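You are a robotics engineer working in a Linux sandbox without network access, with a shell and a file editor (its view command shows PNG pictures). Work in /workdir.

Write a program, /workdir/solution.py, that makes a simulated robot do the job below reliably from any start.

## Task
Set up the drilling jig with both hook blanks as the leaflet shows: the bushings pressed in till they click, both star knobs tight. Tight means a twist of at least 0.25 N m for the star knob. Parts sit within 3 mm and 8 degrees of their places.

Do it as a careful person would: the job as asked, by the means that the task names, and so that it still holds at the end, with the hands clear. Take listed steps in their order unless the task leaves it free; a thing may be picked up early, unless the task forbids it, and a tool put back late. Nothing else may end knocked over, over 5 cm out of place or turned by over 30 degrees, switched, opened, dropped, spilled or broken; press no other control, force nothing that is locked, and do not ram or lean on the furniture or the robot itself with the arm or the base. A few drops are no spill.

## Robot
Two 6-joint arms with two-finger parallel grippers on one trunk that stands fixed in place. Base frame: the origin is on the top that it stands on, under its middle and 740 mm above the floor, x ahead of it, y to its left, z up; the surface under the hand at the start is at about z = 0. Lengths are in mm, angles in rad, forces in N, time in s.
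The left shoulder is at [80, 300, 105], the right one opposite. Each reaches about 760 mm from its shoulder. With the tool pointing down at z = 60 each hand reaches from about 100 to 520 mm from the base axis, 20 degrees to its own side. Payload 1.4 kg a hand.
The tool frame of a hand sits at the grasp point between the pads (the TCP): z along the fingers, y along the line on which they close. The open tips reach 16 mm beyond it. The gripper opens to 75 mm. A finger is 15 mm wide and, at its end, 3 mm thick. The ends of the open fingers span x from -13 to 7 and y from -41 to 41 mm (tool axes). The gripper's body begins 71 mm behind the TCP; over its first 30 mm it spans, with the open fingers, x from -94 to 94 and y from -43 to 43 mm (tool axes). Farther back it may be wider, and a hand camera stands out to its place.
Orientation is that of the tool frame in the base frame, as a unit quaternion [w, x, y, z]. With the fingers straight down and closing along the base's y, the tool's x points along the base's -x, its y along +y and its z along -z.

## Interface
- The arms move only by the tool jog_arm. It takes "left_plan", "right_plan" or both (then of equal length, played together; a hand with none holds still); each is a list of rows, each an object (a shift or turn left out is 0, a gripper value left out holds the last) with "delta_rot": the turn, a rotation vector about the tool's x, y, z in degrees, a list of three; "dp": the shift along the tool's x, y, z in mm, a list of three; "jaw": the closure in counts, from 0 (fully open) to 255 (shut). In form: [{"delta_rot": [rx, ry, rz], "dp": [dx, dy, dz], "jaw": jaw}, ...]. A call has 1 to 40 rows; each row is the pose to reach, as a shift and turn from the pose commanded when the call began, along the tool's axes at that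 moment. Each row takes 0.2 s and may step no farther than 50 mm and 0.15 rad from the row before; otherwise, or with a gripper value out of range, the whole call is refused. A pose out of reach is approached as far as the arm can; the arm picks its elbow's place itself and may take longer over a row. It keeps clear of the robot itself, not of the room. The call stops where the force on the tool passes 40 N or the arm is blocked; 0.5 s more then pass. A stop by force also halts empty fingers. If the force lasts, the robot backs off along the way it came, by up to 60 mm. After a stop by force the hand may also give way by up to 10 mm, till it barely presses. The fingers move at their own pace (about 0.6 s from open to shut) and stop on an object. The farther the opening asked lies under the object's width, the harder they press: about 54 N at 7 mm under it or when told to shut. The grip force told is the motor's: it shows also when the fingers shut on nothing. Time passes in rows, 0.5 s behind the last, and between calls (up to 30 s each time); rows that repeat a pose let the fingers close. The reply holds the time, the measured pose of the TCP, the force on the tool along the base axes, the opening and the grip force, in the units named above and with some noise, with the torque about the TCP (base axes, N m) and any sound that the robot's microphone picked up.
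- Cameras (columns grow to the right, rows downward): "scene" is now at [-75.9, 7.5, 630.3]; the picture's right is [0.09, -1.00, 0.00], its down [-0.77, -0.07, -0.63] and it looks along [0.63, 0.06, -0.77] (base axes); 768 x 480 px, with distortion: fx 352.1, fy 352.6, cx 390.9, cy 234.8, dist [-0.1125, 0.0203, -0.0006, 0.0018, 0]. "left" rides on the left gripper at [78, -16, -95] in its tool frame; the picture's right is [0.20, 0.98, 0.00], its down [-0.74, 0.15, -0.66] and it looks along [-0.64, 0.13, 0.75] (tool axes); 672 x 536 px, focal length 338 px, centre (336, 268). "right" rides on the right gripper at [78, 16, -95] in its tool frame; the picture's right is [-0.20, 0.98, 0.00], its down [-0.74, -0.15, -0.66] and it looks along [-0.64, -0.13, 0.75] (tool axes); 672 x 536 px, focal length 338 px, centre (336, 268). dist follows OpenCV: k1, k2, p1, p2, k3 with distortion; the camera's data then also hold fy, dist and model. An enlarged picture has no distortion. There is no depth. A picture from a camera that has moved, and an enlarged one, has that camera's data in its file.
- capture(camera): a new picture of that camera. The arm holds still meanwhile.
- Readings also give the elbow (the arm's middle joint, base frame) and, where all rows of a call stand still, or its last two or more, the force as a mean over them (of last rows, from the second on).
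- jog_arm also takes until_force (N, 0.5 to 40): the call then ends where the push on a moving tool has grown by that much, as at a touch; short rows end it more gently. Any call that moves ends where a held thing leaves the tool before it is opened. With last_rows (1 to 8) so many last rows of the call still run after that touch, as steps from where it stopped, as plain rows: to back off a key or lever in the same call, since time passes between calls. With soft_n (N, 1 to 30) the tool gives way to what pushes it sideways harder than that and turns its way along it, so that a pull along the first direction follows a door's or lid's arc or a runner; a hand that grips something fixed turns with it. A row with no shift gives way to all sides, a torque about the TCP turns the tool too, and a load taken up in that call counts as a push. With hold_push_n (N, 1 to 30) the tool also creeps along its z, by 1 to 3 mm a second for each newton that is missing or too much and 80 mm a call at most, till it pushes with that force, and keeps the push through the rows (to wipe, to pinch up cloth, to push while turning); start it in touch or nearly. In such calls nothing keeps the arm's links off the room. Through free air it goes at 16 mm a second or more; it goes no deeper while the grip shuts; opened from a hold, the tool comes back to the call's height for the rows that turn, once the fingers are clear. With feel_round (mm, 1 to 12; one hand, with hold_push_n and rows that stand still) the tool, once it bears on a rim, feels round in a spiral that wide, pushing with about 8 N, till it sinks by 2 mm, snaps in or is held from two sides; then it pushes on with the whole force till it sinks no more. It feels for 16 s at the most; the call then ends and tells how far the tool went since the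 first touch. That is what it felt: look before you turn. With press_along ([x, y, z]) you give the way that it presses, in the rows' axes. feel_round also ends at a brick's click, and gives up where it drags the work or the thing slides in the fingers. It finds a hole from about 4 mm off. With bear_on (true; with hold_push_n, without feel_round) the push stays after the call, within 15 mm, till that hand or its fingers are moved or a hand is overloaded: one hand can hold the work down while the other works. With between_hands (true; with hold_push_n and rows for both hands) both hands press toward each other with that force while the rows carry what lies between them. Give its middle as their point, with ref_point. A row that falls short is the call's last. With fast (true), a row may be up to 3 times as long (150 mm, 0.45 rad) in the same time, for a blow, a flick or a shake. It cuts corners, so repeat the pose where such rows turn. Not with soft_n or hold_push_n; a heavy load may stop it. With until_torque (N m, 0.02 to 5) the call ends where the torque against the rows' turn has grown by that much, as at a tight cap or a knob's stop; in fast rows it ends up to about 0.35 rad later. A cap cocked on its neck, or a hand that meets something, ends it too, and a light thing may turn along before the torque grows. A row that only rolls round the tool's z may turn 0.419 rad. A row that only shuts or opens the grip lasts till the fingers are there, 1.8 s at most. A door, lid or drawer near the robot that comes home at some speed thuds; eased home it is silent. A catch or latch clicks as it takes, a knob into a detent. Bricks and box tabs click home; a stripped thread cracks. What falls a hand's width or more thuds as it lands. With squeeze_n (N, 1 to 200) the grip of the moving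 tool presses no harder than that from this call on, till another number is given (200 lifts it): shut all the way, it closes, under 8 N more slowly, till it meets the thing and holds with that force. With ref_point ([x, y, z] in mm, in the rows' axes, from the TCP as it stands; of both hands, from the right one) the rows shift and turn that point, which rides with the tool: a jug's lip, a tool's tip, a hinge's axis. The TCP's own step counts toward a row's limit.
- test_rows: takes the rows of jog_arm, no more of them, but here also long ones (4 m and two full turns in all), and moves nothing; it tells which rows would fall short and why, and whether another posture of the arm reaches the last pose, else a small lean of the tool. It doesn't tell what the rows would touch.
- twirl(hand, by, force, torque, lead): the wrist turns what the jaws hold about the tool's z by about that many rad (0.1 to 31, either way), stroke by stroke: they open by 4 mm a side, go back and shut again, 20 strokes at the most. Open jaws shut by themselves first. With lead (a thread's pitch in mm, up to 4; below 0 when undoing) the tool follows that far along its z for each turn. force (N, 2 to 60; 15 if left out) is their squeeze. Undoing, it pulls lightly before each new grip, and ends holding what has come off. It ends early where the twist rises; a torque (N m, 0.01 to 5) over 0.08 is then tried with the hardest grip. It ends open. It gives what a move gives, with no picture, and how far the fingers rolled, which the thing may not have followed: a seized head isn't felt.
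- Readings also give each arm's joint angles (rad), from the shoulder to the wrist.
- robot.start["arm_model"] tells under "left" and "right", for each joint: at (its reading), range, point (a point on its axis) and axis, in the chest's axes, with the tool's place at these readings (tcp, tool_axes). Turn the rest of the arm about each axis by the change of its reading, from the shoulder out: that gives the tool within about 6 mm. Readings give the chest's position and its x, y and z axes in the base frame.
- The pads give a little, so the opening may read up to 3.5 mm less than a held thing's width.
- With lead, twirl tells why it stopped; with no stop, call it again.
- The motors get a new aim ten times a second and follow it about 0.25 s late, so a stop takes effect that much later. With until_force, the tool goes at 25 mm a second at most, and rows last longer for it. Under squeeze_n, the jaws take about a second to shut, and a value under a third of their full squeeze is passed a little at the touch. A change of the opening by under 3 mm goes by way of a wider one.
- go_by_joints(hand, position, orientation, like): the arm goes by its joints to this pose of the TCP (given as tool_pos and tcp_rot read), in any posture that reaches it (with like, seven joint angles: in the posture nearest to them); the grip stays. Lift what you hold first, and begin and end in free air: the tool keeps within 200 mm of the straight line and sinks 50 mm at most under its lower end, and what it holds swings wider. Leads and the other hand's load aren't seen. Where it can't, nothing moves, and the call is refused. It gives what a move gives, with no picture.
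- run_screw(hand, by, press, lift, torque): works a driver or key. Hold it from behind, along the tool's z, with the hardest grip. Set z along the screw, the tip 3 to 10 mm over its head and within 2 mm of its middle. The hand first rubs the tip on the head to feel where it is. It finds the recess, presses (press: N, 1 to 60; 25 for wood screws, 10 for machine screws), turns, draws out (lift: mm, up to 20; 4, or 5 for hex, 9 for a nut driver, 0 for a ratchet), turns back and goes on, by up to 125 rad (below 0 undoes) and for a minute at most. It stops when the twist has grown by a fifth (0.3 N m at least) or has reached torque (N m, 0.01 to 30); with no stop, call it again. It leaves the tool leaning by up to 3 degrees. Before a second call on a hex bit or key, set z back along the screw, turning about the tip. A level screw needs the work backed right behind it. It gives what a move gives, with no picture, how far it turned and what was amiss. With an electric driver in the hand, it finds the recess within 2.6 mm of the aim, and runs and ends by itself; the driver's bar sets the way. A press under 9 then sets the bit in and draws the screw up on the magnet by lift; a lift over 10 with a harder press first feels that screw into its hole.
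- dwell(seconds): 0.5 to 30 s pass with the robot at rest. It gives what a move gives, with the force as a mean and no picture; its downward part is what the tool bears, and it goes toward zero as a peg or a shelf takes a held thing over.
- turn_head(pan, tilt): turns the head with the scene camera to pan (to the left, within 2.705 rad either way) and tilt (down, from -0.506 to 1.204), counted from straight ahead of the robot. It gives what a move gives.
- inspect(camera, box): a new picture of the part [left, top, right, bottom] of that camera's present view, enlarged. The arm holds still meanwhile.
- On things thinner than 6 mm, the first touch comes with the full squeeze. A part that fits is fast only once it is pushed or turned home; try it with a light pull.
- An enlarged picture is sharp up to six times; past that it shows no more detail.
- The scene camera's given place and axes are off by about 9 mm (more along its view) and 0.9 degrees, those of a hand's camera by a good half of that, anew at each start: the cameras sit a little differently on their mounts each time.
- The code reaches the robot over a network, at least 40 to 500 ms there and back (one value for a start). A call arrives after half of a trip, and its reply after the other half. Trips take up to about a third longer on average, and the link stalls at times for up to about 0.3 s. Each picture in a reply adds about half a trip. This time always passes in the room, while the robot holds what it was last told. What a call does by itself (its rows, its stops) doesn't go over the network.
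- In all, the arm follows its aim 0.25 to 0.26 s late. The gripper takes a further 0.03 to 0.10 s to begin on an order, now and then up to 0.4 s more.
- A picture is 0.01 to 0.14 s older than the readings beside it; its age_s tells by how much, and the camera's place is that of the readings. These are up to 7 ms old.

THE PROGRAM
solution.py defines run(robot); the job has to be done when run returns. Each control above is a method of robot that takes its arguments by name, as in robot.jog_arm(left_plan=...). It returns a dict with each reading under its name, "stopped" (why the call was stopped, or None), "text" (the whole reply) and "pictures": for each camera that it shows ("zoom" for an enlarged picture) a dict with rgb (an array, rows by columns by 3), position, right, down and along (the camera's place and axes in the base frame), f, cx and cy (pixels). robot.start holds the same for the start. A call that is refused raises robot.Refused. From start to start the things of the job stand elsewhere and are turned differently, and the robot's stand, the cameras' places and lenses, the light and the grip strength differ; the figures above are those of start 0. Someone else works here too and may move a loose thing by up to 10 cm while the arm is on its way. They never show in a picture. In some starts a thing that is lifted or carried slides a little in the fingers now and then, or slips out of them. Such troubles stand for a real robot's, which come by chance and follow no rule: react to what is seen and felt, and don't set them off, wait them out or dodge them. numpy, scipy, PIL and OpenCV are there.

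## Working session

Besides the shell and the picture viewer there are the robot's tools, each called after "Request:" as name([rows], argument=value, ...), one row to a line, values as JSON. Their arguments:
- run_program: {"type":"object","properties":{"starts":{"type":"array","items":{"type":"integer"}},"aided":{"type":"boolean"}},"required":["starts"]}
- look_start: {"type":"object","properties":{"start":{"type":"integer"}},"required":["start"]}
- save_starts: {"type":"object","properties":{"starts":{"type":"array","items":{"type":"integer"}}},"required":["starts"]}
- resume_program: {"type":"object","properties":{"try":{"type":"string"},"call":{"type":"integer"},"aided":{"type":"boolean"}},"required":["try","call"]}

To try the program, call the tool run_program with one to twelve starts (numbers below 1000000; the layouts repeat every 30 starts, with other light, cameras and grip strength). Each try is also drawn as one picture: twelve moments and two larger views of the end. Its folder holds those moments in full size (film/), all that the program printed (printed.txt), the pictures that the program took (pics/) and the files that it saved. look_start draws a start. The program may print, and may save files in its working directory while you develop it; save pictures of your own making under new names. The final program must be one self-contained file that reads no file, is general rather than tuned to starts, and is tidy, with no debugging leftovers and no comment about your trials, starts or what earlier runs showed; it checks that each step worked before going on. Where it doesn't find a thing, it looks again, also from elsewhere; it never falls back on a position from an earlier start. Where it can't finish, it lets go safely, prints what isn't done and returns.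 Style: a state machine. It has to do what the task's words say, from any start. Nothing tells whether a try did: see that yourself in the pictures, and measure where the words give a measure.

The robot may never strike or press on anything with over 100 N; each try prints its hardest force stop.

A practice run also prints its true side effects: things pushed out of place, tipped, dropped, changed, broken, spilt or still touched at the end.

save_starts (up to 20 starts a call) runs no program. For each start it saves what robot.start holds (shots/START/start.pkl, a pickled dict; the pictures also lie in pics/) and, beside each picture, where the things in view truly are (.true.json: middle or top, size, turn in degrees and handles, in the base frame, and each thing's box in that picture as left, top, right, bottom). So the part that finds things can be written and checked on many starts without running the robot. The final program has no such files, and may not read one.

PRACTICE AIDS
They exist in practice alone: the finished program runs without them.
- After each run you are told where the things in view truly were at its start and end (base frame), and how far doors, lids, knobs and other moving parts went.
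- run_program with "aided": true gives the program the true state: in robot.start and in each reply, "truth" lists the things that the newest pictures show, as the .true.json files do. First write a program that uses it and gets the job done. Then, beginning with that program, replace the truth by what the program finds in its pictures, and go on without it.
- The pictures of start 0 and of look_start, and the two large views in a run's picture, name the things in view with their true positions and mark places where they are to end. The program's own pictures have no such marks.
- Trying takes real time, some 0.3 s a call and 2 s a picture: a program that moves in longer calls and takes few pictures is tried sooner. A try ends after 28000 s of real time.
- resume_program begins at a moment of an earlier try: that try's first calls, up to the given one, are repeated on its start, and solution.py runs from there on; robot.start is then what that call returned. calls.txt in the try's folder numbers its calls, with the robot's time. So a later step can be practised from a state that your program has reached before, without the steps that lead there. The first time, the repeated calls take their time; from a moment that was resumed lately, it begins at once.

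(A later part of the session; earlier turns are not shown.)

```bash
cd /workdir; cat src/a_math.py src/b_shape.py src/c_models.py
```

```text
"""Sets up the drilling jig as its leaflet shows.

All that is known of the room is kept as solids in the frame of the build
board. Cameras, arms and parts are located by fitting these solids to the edges
in the pictures, and each part is steered onto its seat under the hand's camera.
"""

import enum
import math
from dataclasses import dataclass

import cv2
import numpy as np
from scipy.spatial import ConvexHull
from scipy.spatial.transform import Rotation

# ---------------------------------------------------------------------------
# Poses (4 x 4 matrices, millimetres)
# ---------------------------------------------------------------------------

DEG = math.pi / 180
UP = np.array([0.0, 0.0, 1.0])
X, Y, Z = 0, 1, 2
inv = np.linalg.inv
norm = np.linalg.norm


class Trouble(Exception):
    """A step did not go as intended."""


def pose(position=(0, 0, 0), rotation=None):
    T = np.eye(4)
    T[:3, 3] = position
    if rotation is not None:
        T[:3, :3] = rotation
    return T


def shift(x=0.0, y=0.0, z=0.0):
    return pose((x, y, z))


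def turn(axis, angle):
    """Rotation about X, Y or Z; an array of angles gives an array of poses."""
    c, s = np.cos(angle), np.sin(angle)
    i, j = (axis + 1) % 3, (axis + 2) % 3
    T = np.zeros(np.shape(angle) + (4, 4)) + np.eye(4)
    T[..., i, i], T[..., i, j], T[..., j, i], T[..., j, j] = c, -s, s, c
    return T


def rot_matrix(vector):
    return cv2.Rodrigues(np.asarray(vector, float))[0]


def rot_vector(T):
    return Rotation.from_matrix(T[..., :3, :3]).as_rotvec()


def about(point, vector, move=(0, 0, 0)):
    """Turn by a rotation vector about a point, then shift."""
    R = rot_matrix(vector)
    return pose(point - R @ point + move, R)


def apply(T, points):
    """Move points by a pose, or a list of points by each of many poses."""
    origin = T[:3, 3] if T.ndim == 2 else T[..., None, :3, 3]
    return np.asarray(points, float) @ np.swapaxes(T[..., :3, :3], -1, -2) + origin


def heading(T):
    return math.atan2(T[1, 0], T[0, 0])


def angle_between(a, b):
    return math.atan2(norm(np.cross(a, b)), np.dot(a, b))


def turn_onto(a, b):
    """The shortest rotation vector that takes direction a to direction b."""
    axis = np.cross(a, b)
    return axis / max(norm(axis), 1e-12) * angle_between(a, b)


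def gap(A, B):
    """Distance and angle between poses."""
    cos = (np.sum(A[..., :3, :3] * B[..., :3, :3], (-1, -2)) - 1) / 2
    return norm(A[..., :3, 3] - B[..., :3, 3], axis=-1), np.arccos(np.clip(cos, -1, 1))


def between(A, B, count):
    """Poses in so many even steps along the straight line from A to B."""
    vector, move = rot_vector(B @ inv(A)), B[:3, 3] - A[:3, 3]
    return np.array([about(A[:3, 3], vector * k, move * k) @ A for k in np.arange(1, count + 1) / count])



# ---------------------------------------------------------------------------
# Solids
# ---------------------------------------------------------------------------

# Log brightness, redness and blueness of each material, and their spreads.
PALETTE = {
    'unknown': (4.80, -0.10, -0.10, 3.00, 3.00, 3.00),
    'robot': (4.80, -0.10, -0.10, 3.00, 3.00, 3.00),
    'table': (5.00, -0.19, -0.02, 0.40, 0.08, 0.08),
    'paper': (5.30, -0.19, 0.00, 0.40, 0.10, 0.10),
    'board': (4.58, -0.41, -0.17, 0.40, 0.10, 0.09),
    'base': (5.15, -0.10, -0.17, 0.50, 0.09, 0.11),
    'cleat': (4.90, 0.00, -0.31, 0.50, 0.11, 0.13),
    'fence': (4.37, 0.05, -0.20, 0.40, 0.15, 0.13),
    'red': (4.35, 0.64, -0.07, 0.50, 0.25, 0.15),
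    'blank': (4.80, -0.07, -0.21, 0.60, 0.10, 0.14),
    'steel': (4.95, -0.15, -0.07, 0.55, 0.12, 0.13),
    'blue': (4.66, -0.55, 0.51, 0.40, 0.20, 0.20),
    'brass': (4.25, 0.03, -1.00, 0.60, 0.25, 0.35),
    'black': (4.00, -0.20, 0.00, 0.50, 0.12, 0.13),
    'finger': (3.90, -0.20, 0.03, 0.50, 0.11, 0.11),
}
MATERIALS = list(PALETTE)
COLOURS = np.array(list(PALETTE.values()), np.float32)


def rectangle(x0, x1, y0, y1):
    return np.array([(x0, y0), (x1, y0), (x1, y1), (x0, y1)], float)


def arc(x, y, radius, start, end, count):
    a = np.linspace(start, end, count) * DEG
    return np.stack([x + radius * np.cos(a), y + radius * np.sin(a)], 1)


def circle(radius, x=0.0, y=0.0, count=28):
    return arc(x, y, radius, 0, 360, count + 1)[:-1]


def inset(outline, by):
    """A counter-clockwise outline with its sides moved inward."""
    side = np.roll(outline, -1, 0) - outline
    inward = np.stack([-side[:, 1], side[:, 0]], 1) / norm(side, axis=1)[:, None]
    before = np.roll(inward, 1, 0)
    return outline + by * (inward + before) / (1 + np.sum(inward * before, 1))[:, None]


def ring(outline, z):
    return np.column_stack([outline, np.full(len(outline), float(z))])


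def walls(outline, z0, z1, bevel=0.0):
    """The rings of an upright prism, with bevelled rims if asked."""
    if not bevel:
        return [ring(outline, z0), ring(outline, z1)]
    rim = inset(outline, bevel)
    return [ring(rim, z0), ring(outline, z0 + abs(bevel)), ring(outline, z1 - abs(bevel)), ring(rim, z1)]


def turned(profile, x=0.0, y=0.0):
    """The rings of a lathe part from its (radius, z) profile."""
    return [ring(circle(r, x, y), z) for r, z in profile]


def block(material, x0, x1, y0, y1, z0, z1):
    return material, walls(rectangle(*sorted((x0, x1)), *sorted((y0, y1))), z0, z1), []


def lattice(low, high, spacing):
    """Points at most so far apart that fill a box."""
    axes = [np.linspace(a, b, math.ceil((b - a) / spacing) + 1) for a, b in zip(low, high)]
    return np.stack(np.meshgrid(*axes), -1).reshape(-1, len(axes))


class Shape:
    """Solids made of stacked rings, with sample points along their edges.

    Each solid is (material, rings, bores); a bore is a stack of rings too.
    """

    def __init__(self, solids, spacing=1.5):
        self.faces, materials, stacks = [], [], []
        for material, rings, bores in solids:
            bottom, top = [], []
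            for k, stack in enumerate([rings, *bores]):
                first = sum(len(r) for r in stacks)
                stacks.extend(stack)
                index = first + np.arange(len(stack) * len(stack[0])).reshape(len(stack), -1)
                index = index[:, ::-1] if k else index
                bottom.append(index[0, ::-1])
                top.append(index[-1])
                for low, high in zip(index, index[1:]):
                    quads = np.stack([low, np.roll(low, -1), np.roll(high, -1), high], 1)
                    self.faces.extend([quad] for quad in quads)
            self.faces.extend([bottom, top])
            materials.extend([MATERIALS.index(material)] * (len(self.faces) - len(materials)))
        self.vertices = np.vstack(stacks)
        self.materials = np.array(materials)
        corners = [self.vertices[loops[0]] for loops in self.faces]
        self.middles = np.array([c.mean(0) for c in corners])
        normals = np.array([np.cross(c, np.roll(c, -1, 0)).sum(0) for c in corners])
        self.normals = normals / norm(normals, axis=1)[:, None]
        self._sample_edges(spacing)

    def _sample_edges(self, spacing):
        owner = {(a, b): k for k, loops in enumerate(self.faces) for loop in loops
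                 for a, b in zip(loop, np.roll(loop, -1))}
        edges = np.array([(a, b, k, owner[b, a]) for (a, b), k in owner.items() if a < b])
        span = self.vertices[edges[:, 1]] - self.vertices[edges[:, 0]]
        length = norm(span, axis=1)
        counts = np.maximum(np.round(length / spacing), 1).astype(int)
        self.edge_of = np.repeat(np.arange(len(edges)), counts)
        self.fraction = np.concatenate([(np.arange(n) + 0.5) / n for n in counts])[:, None]
        self.ends = edges[self.edge_of, :2]
        self.sides = edges[self.edge_of, 2:]
        self.points = self.vertices[self.ends[:, 0]] + self.fraction * span[self.edge_of]
        self.tangents = (span / length[:, None])[self.edge_of]
        bend = np.sum(self.normals[self.sides[:, 0]] * self.normals[self.sides[:, 1]], 1)
        self.sharp = bend < math.cos(35 * DEG)

# ---------------------------------------------------------------------------
# The workplace, in the frame of the build board (origin on the table under its middle)
# ---------------------------------------------------------------------------

BOTH = (1, -1)
BOARD_SIZE, BOARD_TOP = (260, 680), 11.0
BASE_TOP, STUD_TOP = 29.0, 70.0
STUD_X, STUD_Y = -5.0, 98.0
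BASE_PLACE = shift(15)
LEAFLET_WIDTH, LEAFLET_DEPTH, LEAFLET_HEIGHT = 420.0, 150.0, 265.0

TABLE = Shape([block('table', -415, 370, -600, 600, -20, 0)], 200)
SURROUNDS = Shape([block('unknown', 355, 420, -700, 700, 0, 700), block('unknown', -480, 420, -700, -590, 0, 700),
                   block('unknown', -480, 420, 610, 700, 0, 80)], 200)
BOARD = Shape([block('board', -130, 130, -340, 340, 0, BOARD_TOP)], 2.5)
FITTINGS = Shape([solid for s in BOTH for solid in (
    block('cleat', -7, 37, s * 121, s * 131, BOARD_TOP, 19.2),
    block('cleat', 15 + s * 56, 15 + s * 66, -40, 40, BOARD_TOP, 19.2),
    block('cleat', s * 80, s * 88, 166, 234, BOARD_TOP, 19),
    block('cleat', s * 80, s * 88, -200, -160, BOARD_TOP, 19),
    ('cleat', walls(rectangle(s * 35 - 15, s * 35 + 15, -255, -225), BOARD_TOP, 22),
     [walls(circle(6.9, s * 35, -240), BOARD_TOP, 22)]))])
BASE = Shape([block('base', -55, 55, -120, 120, BOARD_TOP, BASE_TOP),
              block('fence', -38, -23.4, -79.8, 79.8, BASE_TOP - 1, 34.1),
              *(('steel', turned([(3.95, BASE_TOP), (3.95, STUD_TOP - 0.9), (3.05, STUD_TOP)], STUD_X, s * STUD_Y), [])
                for s in BOTH)])
LEAFLET = Shape([('paper', [ring(rectangle(x, x + 4, -LEAFLET_WIDTH / 2, LEAFLET_WIDTH / 2), z)
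                            for x, z in ((0, 0), (LEAFLET_DEPTH, LEAFLET_HEIGHT))], [])], 4)

# ---------------------------------------------------------------------------
# The robot's outward shape
# ---------------------------------------------------------------------------

POST = Shape([('robot', turned([(58, 0), (58, 20), (36, 24), (36, 480)]), [])], 200)
PEDESTAL = Shape([('robot', turned([(50, -105), (50, 60)]), []), block('robot', -38, 38, -104, 104, -105, -101)], 200)
LIMBS = [Shape([block('robot', *box)], 200) for box in (
    (-45, 45, -48, 48, -40, 310), (-45, 285, -45, 45, -40, 105), (-40, 40, -45, 45, -110, 40), (-95, 95, -50, 50, -190, 16))]

TIP = 16.0
FULL_OPENING = 75.0
# Sections of a finger in the tool frame: z, back and front x, inner and outer y from the pad.
FINGER_SECTIONS = np.array([(-60.8, -88.0, 4.0, 5.45, 25.2), (-48.7, -63.4, 6.0, 3.07, 23.2),
                            (-11.4, -28.7, 6.66, 0.64, 7.05), (11.6, -8.7, 6.3, -0.25, 3.3),
                            (TIP, -3.4, 5.85, 0.0, 2.64)])
PALM = Shape([block('finger', -92, 4, -45, 45, -100, -70)], 200)


def finger_shape(side, with_carriage):
    rings = [ring(rectangle(back, front, *sorted((side * inner, side * outer))), z)
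             for z, back, front, inner, outer in FINGER_SECTIONS]
    carriage = [block('finger', -15.8, 6.3, -35.4 * side, 22.9 * side, -68.8, -63)] if with_carriage else []
    return Shape([('finger', rings, []), *carriage], 1.0)


FINGERS = {(side, carriage): finger_shape(side, carriage) for side in BOTH for carriage in (False, True)}


def finger_points(opening, levels):
    """Points on both fingers' sections at these levels."""
    points = []
    for z in levels:
        back, front, inner, outer = (np.interp(z, FINGER_SECTIONS[:, 0], column) for column in FINGER_SECTIONS.T[1:])
        points.append(lattice((back, inner + opening / 2, z), (front, outer + opening / 2, z), 7 - z / 8))
    points = np.vstack(points)
    return np.vstack([points, points * (1, -1, 1)])


def hand_points(side, opening):
    """Points on the fingertips, on the rest of the fingers, and on the body and its camera."""
    body = np.vstack([lattice((-92, -45, -100), (6, 45, -70), 30), lattice((-80, -36, -170), (-8, 36, -130), 40),
                      lattice((66, -14, -116), (94, 14, -90), 14) - (0, 16 * side, 0)])
    return finger_points(opening, (TIP, 11.6, 6)), finger_points(opening, (-2, -11, -23, -36, -49, -61)), body


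# ---------------------------------------------------------------------------
# The parts: their shapes, their symmetries and the ways to grip them
# ---------------------------------------------------------------------------

LEAN_STEP = 7.5 * DEG
LEANS = np.arange(0, 360, 7.5) * DEG


@dataclass
class Pinch:
    """The fingers close along an axis of the part through a centre, from any side round that axis."""
    centre: tuple
    axis: int
    width: float
    depths: tuple       # how far the tips may reach past the centre, best first
    seats: bool = True  # whether the part may go onto the jig from this grip


@dataclass
class Grip:
    tool: np.ndarray    # in the part's frame
    pinch: Pinch
    cost: float

    @property
    def opening(self):
        return min(self.pinch.width + 13, FULL_OPENING)


class Kind:
    """A kind of part. Its frame lies in its middle, with z up as it sits in the jig."""

    def __init__(self, name, material, solids, pieces, fold, pinches, rests, spacing=1.5):
        self.name, self.material = name, material
        self.shape = Shape(solids, spacing)
        self.pieces = [np.vstack(rings) for rings in pieces]
        self.round = fold > 2
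        self.twins = turn(Z, np.arange(fold) * 360 / fold * DEG)
        self.rests = rests
        self.size = np.ptp(self.shape.vertices, axis=0)
        self.radius = norm(self.shape.vertices, axis=1).max()
        self.bulk = lattice(-self.size / 2, self.size / 2, 10)
        hulls = [ConvexHull(piece).equations for piece in self.pieces]
        self.grips = [self._grip(pinch, flip, rank, lean, hulls) for pinch in pinches
                      for flip in (BOTH if fold == 1 else (1,)) for rank in range(len(pinch.depths)) for lean in LEANS]

    @staticmethod
    def _grip(pinch, flip, rank, lean, hulls):
        y, z = flip * np.eye(3)[pinch.axis], -np.eye(3)[Y if pinch.axis == Z else Z]
        square = pose(pinch.centre, np.stack([np.cross(y, z), y, z], 1))
        tool = square @ turn(Y, lean) @ shift(z=pinch.depths[rank] - TIP)
        fingers = apply(tool, finger_points(pinch.width + 4, (TIP, 10, 4, -2, -8, -14, -20, -30, -40)))
        blocked = any(np.any(np.all(fingers @ hull[:, :3].T + hull[:, 3] < 1, 1)) for hull in hulls)
        return Grip(tool, pinch, math.inf if blocked else 0.6 * rank + (0 if pinch.seats else 3))

    def lowest(self, T):
        return apply(T, self.shape.vertices)[:, 2].min()

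    def highest(self, T):
        return apply(T, self.shape.vertices)[:, 2].max()

    def clearance(self, T):
        """How far the fingers have to rise from a grip to be clear of the part."""
        return self.highest(T) - T[2, 3] + 12

    def nearest_twin(self, goal, T):
        """Of the poses that look just like the goal, the one that T reaches with the least turn."""
        if self.round:
            return pose(goal[:3, 3], rot_matrix(turn_onto(T[:3, 2], goal[:3, 2])) @ T[:3, :3])
        twins = goal @ self.twins
        return twins[np.argmin(gap(twins, T)[1])]


def nest_plate():
    outside = walls(rectangle(-112, 112, -26, 26), -4, 4)
    holes = [walls(circle(4.6, s * STUD_Y, -8), -4, 4) for s in BOTH]
    pocket = np.array([(-35.7, -20.7), (35.7, -20.7), (35.7, 20.7), (5, 20.7), (5, 4.7), (-35.7, 4.7)])
    pockets = [walls(pocket + (s * 43, 0), -4, 4) for s in BOTH]
    return Kind('nest plate', 'red', [('red', outside, holes + pockets)], [outside], 1,
                [Pinch((-2, 0, 0), Y, 52, (2.5, 1.2, 0, -1))], [np.eye(4)])


def guide_bar():
    outside = walls(rectangle(-112, 112, -14, 14), -5, 5)
    holes = [walls(circle(r, s * x), -5, 5) for s in BOTH for r, x in ((4.3, STUD_Y), (6, 43))]
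    return Kind('guide bar', 'steel', [('steel', outside, holes), block('blue', -26, 26, -8, 8, 4.8, 5.1)], [outside], 2,
                [Pinch((0, 0, 0), Y, 28, (3.3, 2, 0.5))], [np.eye(4)])


def hook_blank():
    heel, tip = arc(28, -13, 7, -90, 0, 6), arc(27.2, 12.2, 7.8, 0, 170, 11)
    outline = np.vstack([[(-35, -20)], heel, tip, arc(11.3, 12.7, 8.9, -12, -80, 5), [(10.5, 3.8), (-35, 3.8)]])
    shank, hook = np.vstack([[(-35, -20)], heel, [(35, 3.8), (-35, 3.8)]]), np.vstack([[(16, 3.8), (35, 3.8)], tip])
    pinches = [Pinch((-6, -8, 4.5), Y, 24, (3.8, 2.3, 0.8)), Pinch((0, -4.5, 0), X, 70, (5, 3), False),
               Pinch((0, -8, 0), Z, 19, (5,), False)]
    return Kind('hook blank', 'blank', [('blank', walls(outline, -9.4, 9.4), [])],
                [walls(shank, -9.4, 9.4), walls(hook, -9.4, 9.4)], 1, pinches, [np.eye(4), turn(X, 90 * DEG)], 1.0)


def drill_bushing():
    outside = turned([(5.4, -9), (6, -8.4), (6, 1), (9, 1), (9, 8.4), (8.4, 9)])
    bore = turned([(2.45, -9), (2.45, 8.1), (3.3, 9)])
    return Kind('drill bushing', 'brass', [('brass', outside, [bore])], [outside[1:3], outside[3:5]], 24,
                [Pinch((0, 0, 5), Y, 18, (2.6, 1.3))], [np.eye(4), turn(Y, 90 * DEG)], 0.6)


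def star_knob():
    def section(z, radius, lobes=0.0):
        a = np.arange(40) * 9 * DEG
        return ring(circle(1, count=40) * (radius + lobes * np.cos(5 * a))[:, None], z - 12.5)

    outside = [section(0, 10.3), section(10.5, 10.3), section(10.5, 16.5, 1.7), section(12.9, 19, 1.7),
               section(21.8, 19, 1.7), section(25, 16.5, 1.7)]
    return Kind('star knob', 'black', [('black', outside, [turned([(4.2, -12.5), (4.2, 12.5)])])],
                [outside[:2], outside[2:]], 20, [Pinch((0, 0, 5), Y, 40, (6.5, 3.5))], [np.eye(4), turn(Y, 90 * DEG)], 1.0)


PLATE, BLANK, BAR, BUSHING, KNOB = nest_plate(), hook_blank(), guide_bar(), drill_bushing(), star_knob()


@dataclass(eq=False)
class Thing:
    name: str
    shape: Shape
    pose: np.ndarray
    kind: Kind = None


@dataclass(eq=False)
class Seat:
    """A place in the jig, given in the frame of the base or of the part that carries it."""
    name: str
    kind: Kind
    host: str
    place: np.ndarray
    entry: float        # how far over its place the part first meets the jig
    let_go: float = 0.0  # how far over its place the fingers have to leave it
    part: Thing = None
    done: bool = False


def leaflet_steps():
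    """The seats in the leaflet's order, the left one of a pair first."""
    sides = (('left', 1), ('right', -1))
    return [
        Seat('nest plate', PLATE, 'base', shift(STUD_X + 8, 0, 33) @ turn(Z, -90 * DEG), 41, 4),
        *(Seat(f'{name} blank', BLANK, 'nest plate', shift(-43 * s, 0, 5.5), 8, 0.5) for name, s in sides),
        Seat('guide bar', BAR, 'base', shift(STUD_X, 0, 53) @ turn(Z, -90 * DEG), 22),
        *(Seat(f'{name} bushing', BUSHING, 'guide bar', shift(-43 * s, 0, 4), 10) for name, s in sides),
        *(Seat(f'{name} knob', KNOB, 'base', shift(STUD_X, STUD_Y * s, 70.5), 12) for name, s in sides)]
```

```bash
cd /workdir; cat src/d_vision.py src/e_world.py
```

```text
# ---------------------------------------------------------------------------
# Vision: solids are drawn where they are believed to be, and their edges are
# moved onto the edges of the picture
# ---------------------------------------------------------------------------

NEAR_PLANE = 15.0
TONE = np.array([[1 / 3, 1 / 3, 1 / 3], [1, -1, 0], [0, -1, 1]], np.float32)
CONTRAST = np.array([1.0, 1.3, 1.3], np.float32)


def tones(rgb):
    """Log brightness, redness and blueness."""
    return np.log(np.asarray(rgb, np.float32) + 8) @ TONE.T


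class View:
    """A picture without distortion, and the pose of the camera that took it."""

    def __init__(self, picture, camera_pose):
        self.rgb = cv2.GaussianBlur(np.asarray(picture['rgb'], np.float32), (0, 0), 0.6)
        self.height, self.width = self.rgb.shape[:2]
        self.f = float(picture['f'])
        self.centre = np.array([picture['cx'], picture['cy']], float) - 0.5
        self.pose = camera_pose
        self.cast = None

    def project(self, points):
        local = apply(inv(self.pose), points)
        return self.pixels(local), local[..., 2]

    def pixels(self, local):
        return local[..., :2] / np.maximum(local[..., 2:], 1e-3) * self.f + self.centre

    def rays(self, uv):
        uv = np.asarray(uv, float)
        return np.concatenate([(uv - self.centre) / self.f, np.ones(uv.shape[:-1] + (1,))], -1)

    def on_plane(self, uv, z):
        ray = self.rays(uv) @ self.pose[:3, :3].T
        return self.pose[:3, 3] + ray * (z - self.pose[2, 3]) / ray[..., 2:]

    def inside(self, uv, margin=0):
        return ((uv[..., 0] >= margin) & (uv[..., 0] <= self.width - 1 - margin)
                & (uv[..., 1] >= margin) & (uv[..., 1] <= self.height - 1 - margin))


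def clip_near(loop):
    if loop[:, 2].min() >= NEAR_PLANE:
        return loop
    kept = []
    for a, b in zip(loop, np.roll(loop, -1, 0)):
        if a[2] >= NEAR_PLANE:
            kept.append(a)
        if (a[2] >= NEAR_PLANE) != (b[2] >= NEAR_PLANE):
            kept.append(a + (b - a) * (NEAR_PLANE - a[2]) / (b[2] - a[2]))
    return np.array(kept).reshape(-1, 3)


class Drawing:
    """The face, body and material that each pixel of a view should show."""

    def __init__(self, view, bodies):
        self.view, self.names = view, list(bodies)
        self.face = np.zeros((view.height, view.width), np.int32)
        nearness = self.nearness = np.zeros(self.face.shape, np.float32)
        planes, owners, materials = [np.zeros((1, 3))], [[-1]], [[0]]
        across = ((np.arange(view.width) - view.centre[0]) / view.f).astype(np.float32)
        down = ((np.arange(view.height) - view.centre[1]) / view.f).astype(np.float32)[:, None]
        size, count = np.array([view.width, view.height]), 1
        for number, (shape, T) in enumerate(bodies.values()):
            M = inv(view.pose) @ T
            vertices, normals = apply(M, shape.vertices), shape.normals @ M[:3, :3].T
            offsets = np.sum(normals * apply(M, shape.middles), 1)
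            plane = (normals / np.minimum(offsets, -1e-6)[:, None]).astype(np.float32)
            uv, ahead = view.pixels(vertices), vertices[:, 2].min() >= NEAR_PLANE
            unseen = vertices[:, 2].max() < NEAR_PLANE or ahead and np.any((uv.max(0) < 0) | (uv.min(0) > size))
            for k in [] if unseen else np.flatnonzero(offsets < -1e-3):
                loops = [uv[loop] if ahead else view.pixels(clip_near(vertices[loop])) for loop in shape.faces[k]]
                if len(loops[0]) < 3:
                    continue
                u0, v0 = np.maximum(loops[0].min(0), 0).astype(int)
                u1, v1 = np.minimum(loops[0].max(0) + 2, size).astype(int)
                if u1 <= u0 or v1 <= v0:
                    continue
                mask = np.zeros((v1 - v0, u1 - u0), np.uint8)
                cv2.fillPoly(mask, [((p - (u0, v0)) * 16).astype(np.int32) for p in loops if len(p) > 2], 1, shift=4)
                near = plane[k, 0] * across[u0:u1] + (plane[k, 1] * down[v0:v1] + plane[k, 2])
                near = np.minimum(near, np.float32(1 / max(vertices[shape.faces[k][0], 2].min(), NEAR_PLANE)))
                front = (mask > 0) & (near > nearness[v0:v1, u0:u1])
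                nearness[v0:v1, u0:u1][front] = near[front]
                self.face[v0:v1, u0:u1][front] = count + k
            planes.append(plane)
            owners.append([number] * len(plane))
            materials.append(shape.materials)
            count += len(plane)
        self.planes, self.owners = np.vstack(planes), np.concatenate(owners)
        self.materials = np.concatenate(materials)

    def face_at(self, uv):
        u = np.clip(np.round(uv[:, 0]), 0, self.view.width - 1).astype(int)
        v = np.clip(np.round(uv[:, 1]), 0, self.view.height - 1).astype(int)
        return self.face[v, u]

    def mask(self, names):
        return np.isin(self.owners, [self.names.index(n) for n in names if n in self.names])[self.face]

    def colour_cast(self):
        """How the picture's tones differ from the nominal ones, judged on the large surfaces."""
        material = self.materials[self.face[::6, ::6]]
        large = np.isin(material, [MATERIALS.index(m) for m in ('table', 'board', 'base')])
        if large.sum() < 200:
            return np.zeros(3, np.float32)
        return np.median(tones(self.view.rgb[::6, ::6][large]) - COLOURS[material[large], :3], 0)


def likeness(tone, material):
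    """From 0 to 1: how well the tones suit the materials."""
    model = COLOURS[material]
    return np.exp(-0.5 * np.sum(((tone - model[..., :3]) / model[..., 3:]) ** 2, -1) / 2)


class Edges:
    """The visible edge points of some bodies in a view, and the picture's edges near each."""

    CHOICES = 4

    def __init__(self, drawing, bodies, names, spacing):
        view = self.view = drawing.view
        eye = view.pose[:3, 3]
        hand = drawing.mask([n for n in drawing.names if 'finger' in n and n not in names])
        hand = cv2.dilate(hand.astype(np.uint8), np.ones((7, 7), np.uint8))
        found = []
        for name in names:
            shape, T = bodies[name]
            sight = apply(inv(T), eye) - shape.points
            facing = np.einsum('nkj,nj->nk', shape.normals[shape.sides], sight) > 0
            index = np.flatnonzero((facing[:, 0] != facing[:, 1]) | (facing[:, 0] & shape.sharp))
            points = apply(T, shape.points[index])
            uv, depth = view.project(points)
            seen = view.inside(uv, 3) & (depth > NEAR_PLANE)
            index, points, uv, depth = index[seen], points[seen], uv[seen], depth[seen]
            along = view.project(points + 0.1 * shape.tangents[index] @ T[:3, :3].T)[0] - uv
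            normal = along[:, ::-1] * (-1, 1) / (norm(along, axis=1)[:, None] + 1e-9)
            faces = np.stack([drawing.face_at(uv + s * normal) for s in (-1.7, 1.7)], 1)
            behind = 1 / np.maximum(np.einsum('nkj,nj->nk', drawing.planes[faces], view.rays(uv)), 1e-6)
            clear = behind > depth[:, None] - 1.5 - 2 * depth[:, None] / view.f
            own = drawing.owners[faces] == drawing.names.index(name)
            keep = clear.any(1) & (clear | own).all(1) & own.any(1) & (norm(along, axis=1) > 0.015 * view.f / depth)
            keep &= hand[uv[:, 1].astype(int), uv[:, 0].astype(int)] == 0
            cell = np.column_stack([uv // spacing, shape.sides[index].min(1)])[keep]
            pick = np.flatnonzero(keep)[np.unique(cell, axis=0, return_index=True)[1]]
            sides = np.stack([drawing.materials[drawing.face_at(uv[pick] + s * normal[pick])] for s in (-2.5, 2.5)], 1)
            found.append((points[pick], uv[pick], normal[pick], sides))
        self.points, self.uv, self.normal, self.sides = map(np.concatenate, zip(*found))
        self.outline = self.sides[:, 0] != self.sides[:, 1]

    def search(self, reach):
        """Find the likeliest few edges within so many pixels of each point."""
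        view, count = self.view, len(self.uv)
        steps = np.arange(-reach - 3, reach + 4, dtype=np.float32)
        line = self.uv[:, None] + steps[None, :, None] * self.normal[:, None]
        aside = (self.normal[:, ::-1] * (1, -1))[:, None]
        rgb = sum(cv2.remap(view.rgb, (line + s * aside).astype(np.float32), None, cv2.INTER_LINEAR,
                            borderMode=cv2.BORDER_REPLICATE) for s in (-1.3, 0, 1.3)) / 3
        tone = tones(rgb) - view.cast
        contrast = norm((tone[:, 4:-2] - tone[:, 2:-4]) * CONTRAST, axis=2)
        before, after = (tone[:, :-6] + tone[:, 1:-5]) / 2, (tone[:, 6:] + tone[:, 5:-1]) / 2
        match = (0.05 + likeness(before, self.sides[:, :1])) * (0.05 + likeness(after, self.sides[:, 1:]))
        slope = norm(rgb[:, 4:-2] - rgb[:, 2:-4], axis=2)
        peak = np.zeros(slope.shape, bool)
        peak[:, 1:-1] = (slope[:, 1:-1] >= slope[:, :-2]) & (slope[:, 1:-1] > slope[:, 2:])
        score = peak * view.inside(line[:, 3:-3], 1) * match * contrast ** 3 / (contrast ** 3 + 0.13 ** 3)
        best = np.argsort(-score, 1)[:, :self.CHOICES]
        rows = np.arange(count)[:, None]
        a, b, c = (slope[rows, np.clip(best + d, 0, 2 * reach)] for d in (-1, 0, 1))
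        self.offsets = best - reach + np.clip(0.5 * (a - c) / np.minimum(a - 2 * b + c, -1e-6), -0.5, 0.5)
        self.scores = score[rows, best] * np.where(self.outline, 1.0, 0.5)[:, None]

    def linearise(self, D, pivot, axes):
        """Pixel shifts across the edges under the displacement D, and their rates of change."""
        points = apply(D, self.points)
        uv, depth = self.view.project(points)
        slant = np.sum(self.normal * (uv - self.view.centre), 1)
        push = np.column_stack([self.normal * self.view.f, -slant]) / depth[:, None] @ self.view.pose[:3, :3].T
        rates = np.hstack([push @ axes, np.cross(points - apply(D, pivot), push) @ axes])
        return np.sum((uv - self.uv) * self.normal, 1), rates


@dataclass
class Fit:
    move: np.ndarray        # displacement of the fitted bodies, in the world
    support: float          # share of their outline that the pictures confirm
    count: int              # number of outline points looked at
    information: np.ndarray  # what the pictures tell about the six parameters


def align(views, bodies, names, pivot, sigma, axes=np.eye(3), riders=()):
    """Displace the named bodies as one so that their edges meet those of the pictures.

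    sigma holds the doubt (mm along the axes, degrees about them through the pivot).
    Riders move along, but their edges do not count.
    """
    pivot, sigma = np.asarray(pivot, float), np.asarray(sigma, float) * np.repeat([1, DEG], 3)
    x, information, edges = np.zeros(6), np.diag(sigma ** -2), []
    rng = np.random.default_rng(0)

    def displacement(x):
        return about(pivot, axes @ x[3:], axes @ x[:3])

    def refine(x, back, widths):
        for width in widths:
            parts = [e.linearise(displacement(x) @ back, apply(inv(back), pivot), axes) for e in edges]
            moved, rates = map(np.concatenate, zip(*parts))
            miss = offsets - moved[:, None]
            share = scores * np.exp(-0.5 * (miss / width) ** 2)
            total = share.sum(1)
            weight = share / (total + 0.08)[:, None] / (1.5 * width) ** 2
            information = rates.T @ (rates * weight.sum(1)[:, None]) + np.diag(sigma ** -2)
            x = x + np.linalg.solve(information, rates.T @ (weight * miss).sum(1) - x / sigma ** 2)
        return x, information, total

    for stage in range(5):
        back = inv(displacement(x))
        placed = {n: (s, displacement(x) @ T if n in names or n in riders else T) for n, (s, T) in bodies.items()}
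        edges = []
        for view in views:
            drawing = Drawing(view, placed)
            view.cast = drawing.colour_cast()
            edges.append(Edges(drawing, placed, names, 5 if stage else 7))
        edges = [e for e in edges if len(e.uv)]
        if sum(len(e.uv) for e in edges) < 12:
            return Fit(np.eye(4), 0.0, 0, np.zeros((6, 6)))
        rates = np.vstack([e.linearise(np.eye(4), apply(displacement(x), pivot), axes)[1] for e in edges])
        if stage == 0:
            reach = int(np.clip(2.5 * np.percentile(norm(rates * sigma, axis=1), 80), 6, 90))
        for e in edges:
            e.search(reach)
        offsets, scores = np.vstack([e.offsets for e in edges]), np.vstack([e.scores for e in edges])
        starts, width = [x], min(reach / 3, 2.0)
        if stage == 0 and reach > 8:
            width = max(reach / 9, 2.0)
            starts += best_guesses(rng, rates, sigma, offsets, scores, width)
        widths = np.geomspace(width, max(width / 2.5, 0.6), 10)
        trials = [refine(start, back, widths) for start in starts]
        x, information, total = max(trials, key=lambda t: 0.3 * np.log(0.08 + t[2]).sum() - 0.5 * np.sum((t[0] / sigma) ** 2))
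        if reach <= 4:
            break
        reach = max(reach // 3, 4)
    outline = np.concatenate([e.outline for e in edges])
    support = float(np.mean(total[outline] > 0.05)) if outline.any() else 0.0
    return Fit(displacement(x), support, int(outline.sum()), information - np.diag(sigma ** -2))


def best_guesses(rng, rates, sigma, offsets, scores, width, count=5):
    """Draw displacements within the doubt and keep those that bring the most edges together."""
    some = rng.permutation(len(rates))[:250]
    guesses = rng.normal(size=(1500, 6)) * sigma * 1.2
    for spread in (0.3, None):
        miss = (offsets[some] - (guesses @ rates[some].T)[..., None]).astype(np.float32)
        merit = np.log(0.15 + np.sum(scores[some] * np.exp(-0.5 * (miss / (1.3 * width)) ** 2), 2)).sum(1)
        order = np.argsort(-merit)
        if spread is None:
            return list(guesses[order[:4 * count:4]])
        guesses = np.repeat(guesses[order[:30]], 30, 0) + rng.normal(size=(900, 6)) * sigma * spread


# ---------------------------------------------------------------------------
# What is where
# ---------------------------------------------------------------------------

class World:
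    """The things in the room, as far as they are known."""

    def __init__(self):
        self.things = {}
        self.seats = leaflet_steps()
        for name, shape in (('table', TABLE), ('board', BOARD), ('fittings', FITTINGS)):
            self.add(name, shape, np.eye(4))
        self.add('base', BASE, BASE_PLACE)

    def add(self, name, shape, T, kind=None):
        self.things[name] = Thing(name, shape, T, kind)
        return self.things[name]

    def add_part(self, kind, T):
        name = next(name for k in range(99) if (name := f'{kind.name} {k}') not in self.things)
        return self.add(name, kind.shape, T, kind)

    def remove(self, thing):
        del self.things[thing.name]

    def bodies(self, without=None):
        return {name: (thing.shape, thing.pose) for name, thing in self.things.items() if thing is not without}

    def seated(self):
        return [seat.part for seat in self.seats if seat.part]

    def loose(self, kind=None):
        return [thing for thing in self.things.values()
                if thing.kind and kind in (None, thing.kind) and thing not in self.seated()]

    def landmarks(self):
        return ['board', 'fittings', 'base', *(part.name for part in self.seated() if not part.kind.round)]

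    def host(self, seat):
        return next((other.part for other in self.seats if other.name == seat.host), self.things['base'])

    def seat_pose(self, seat):
        return self.host(seat).pose @ seat.place

    def terrain(self, without=None):
        return Terrain({**self.bodies(without), 'surrounds': (SURROUNDS, np.eye(4))})


class Terrain:
    """The height of everything, as seen from far above."""

    EYE, CELL = 20000.0, 2.0

    def __init__(self, bodies):
        picture = {'rgb': np.zeros((680, 440, 3)), 'f': self.EYE / self.CELL, 'cx': 240, 'cy': 340}
        self.view = View(picture, shift(z=self.EYE) @ turn(X, 180 * DEG))
        nearness = np.maximum(Drawing(self.view, bodies).nearness, 1 / self.EYE)
        self.maps = {0: (self.EYE - 1 / nearness.astype(float)).astype(np.float32)}

    def height(self, points, margin=0):
        """The top of all that lies within the margin of each point, sideways."""
        if margin not in self.maps:
            size = 2 * round(margin / self.CELL) + 1
            self.maps[margin] = cv2.dilate(self.maps[0], cv2.getStructuringElement(cv2.MORPH_ELLIPSE, (size, size)))
        scale = self.view.f / (self.EYE - points[..., 2])
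        u = np.clip(points[..., 0] * scale + self.view.centre[0] + 0.5, 0, self.view.width - 1)
        v = np.clip(self.view.centre[1] + 0.5 - points[..., 1] * scale, 0, self.view.height - 1)
        return self.maps[margin][v.astype(int), u.astype(int)]

    def room(self, points, sideways, below):
        """By how much the lowest of the points clears the margins; below zero it does not."""
        return (points[..., 2] - self.height(points, sideways)).min(-1) - below
```

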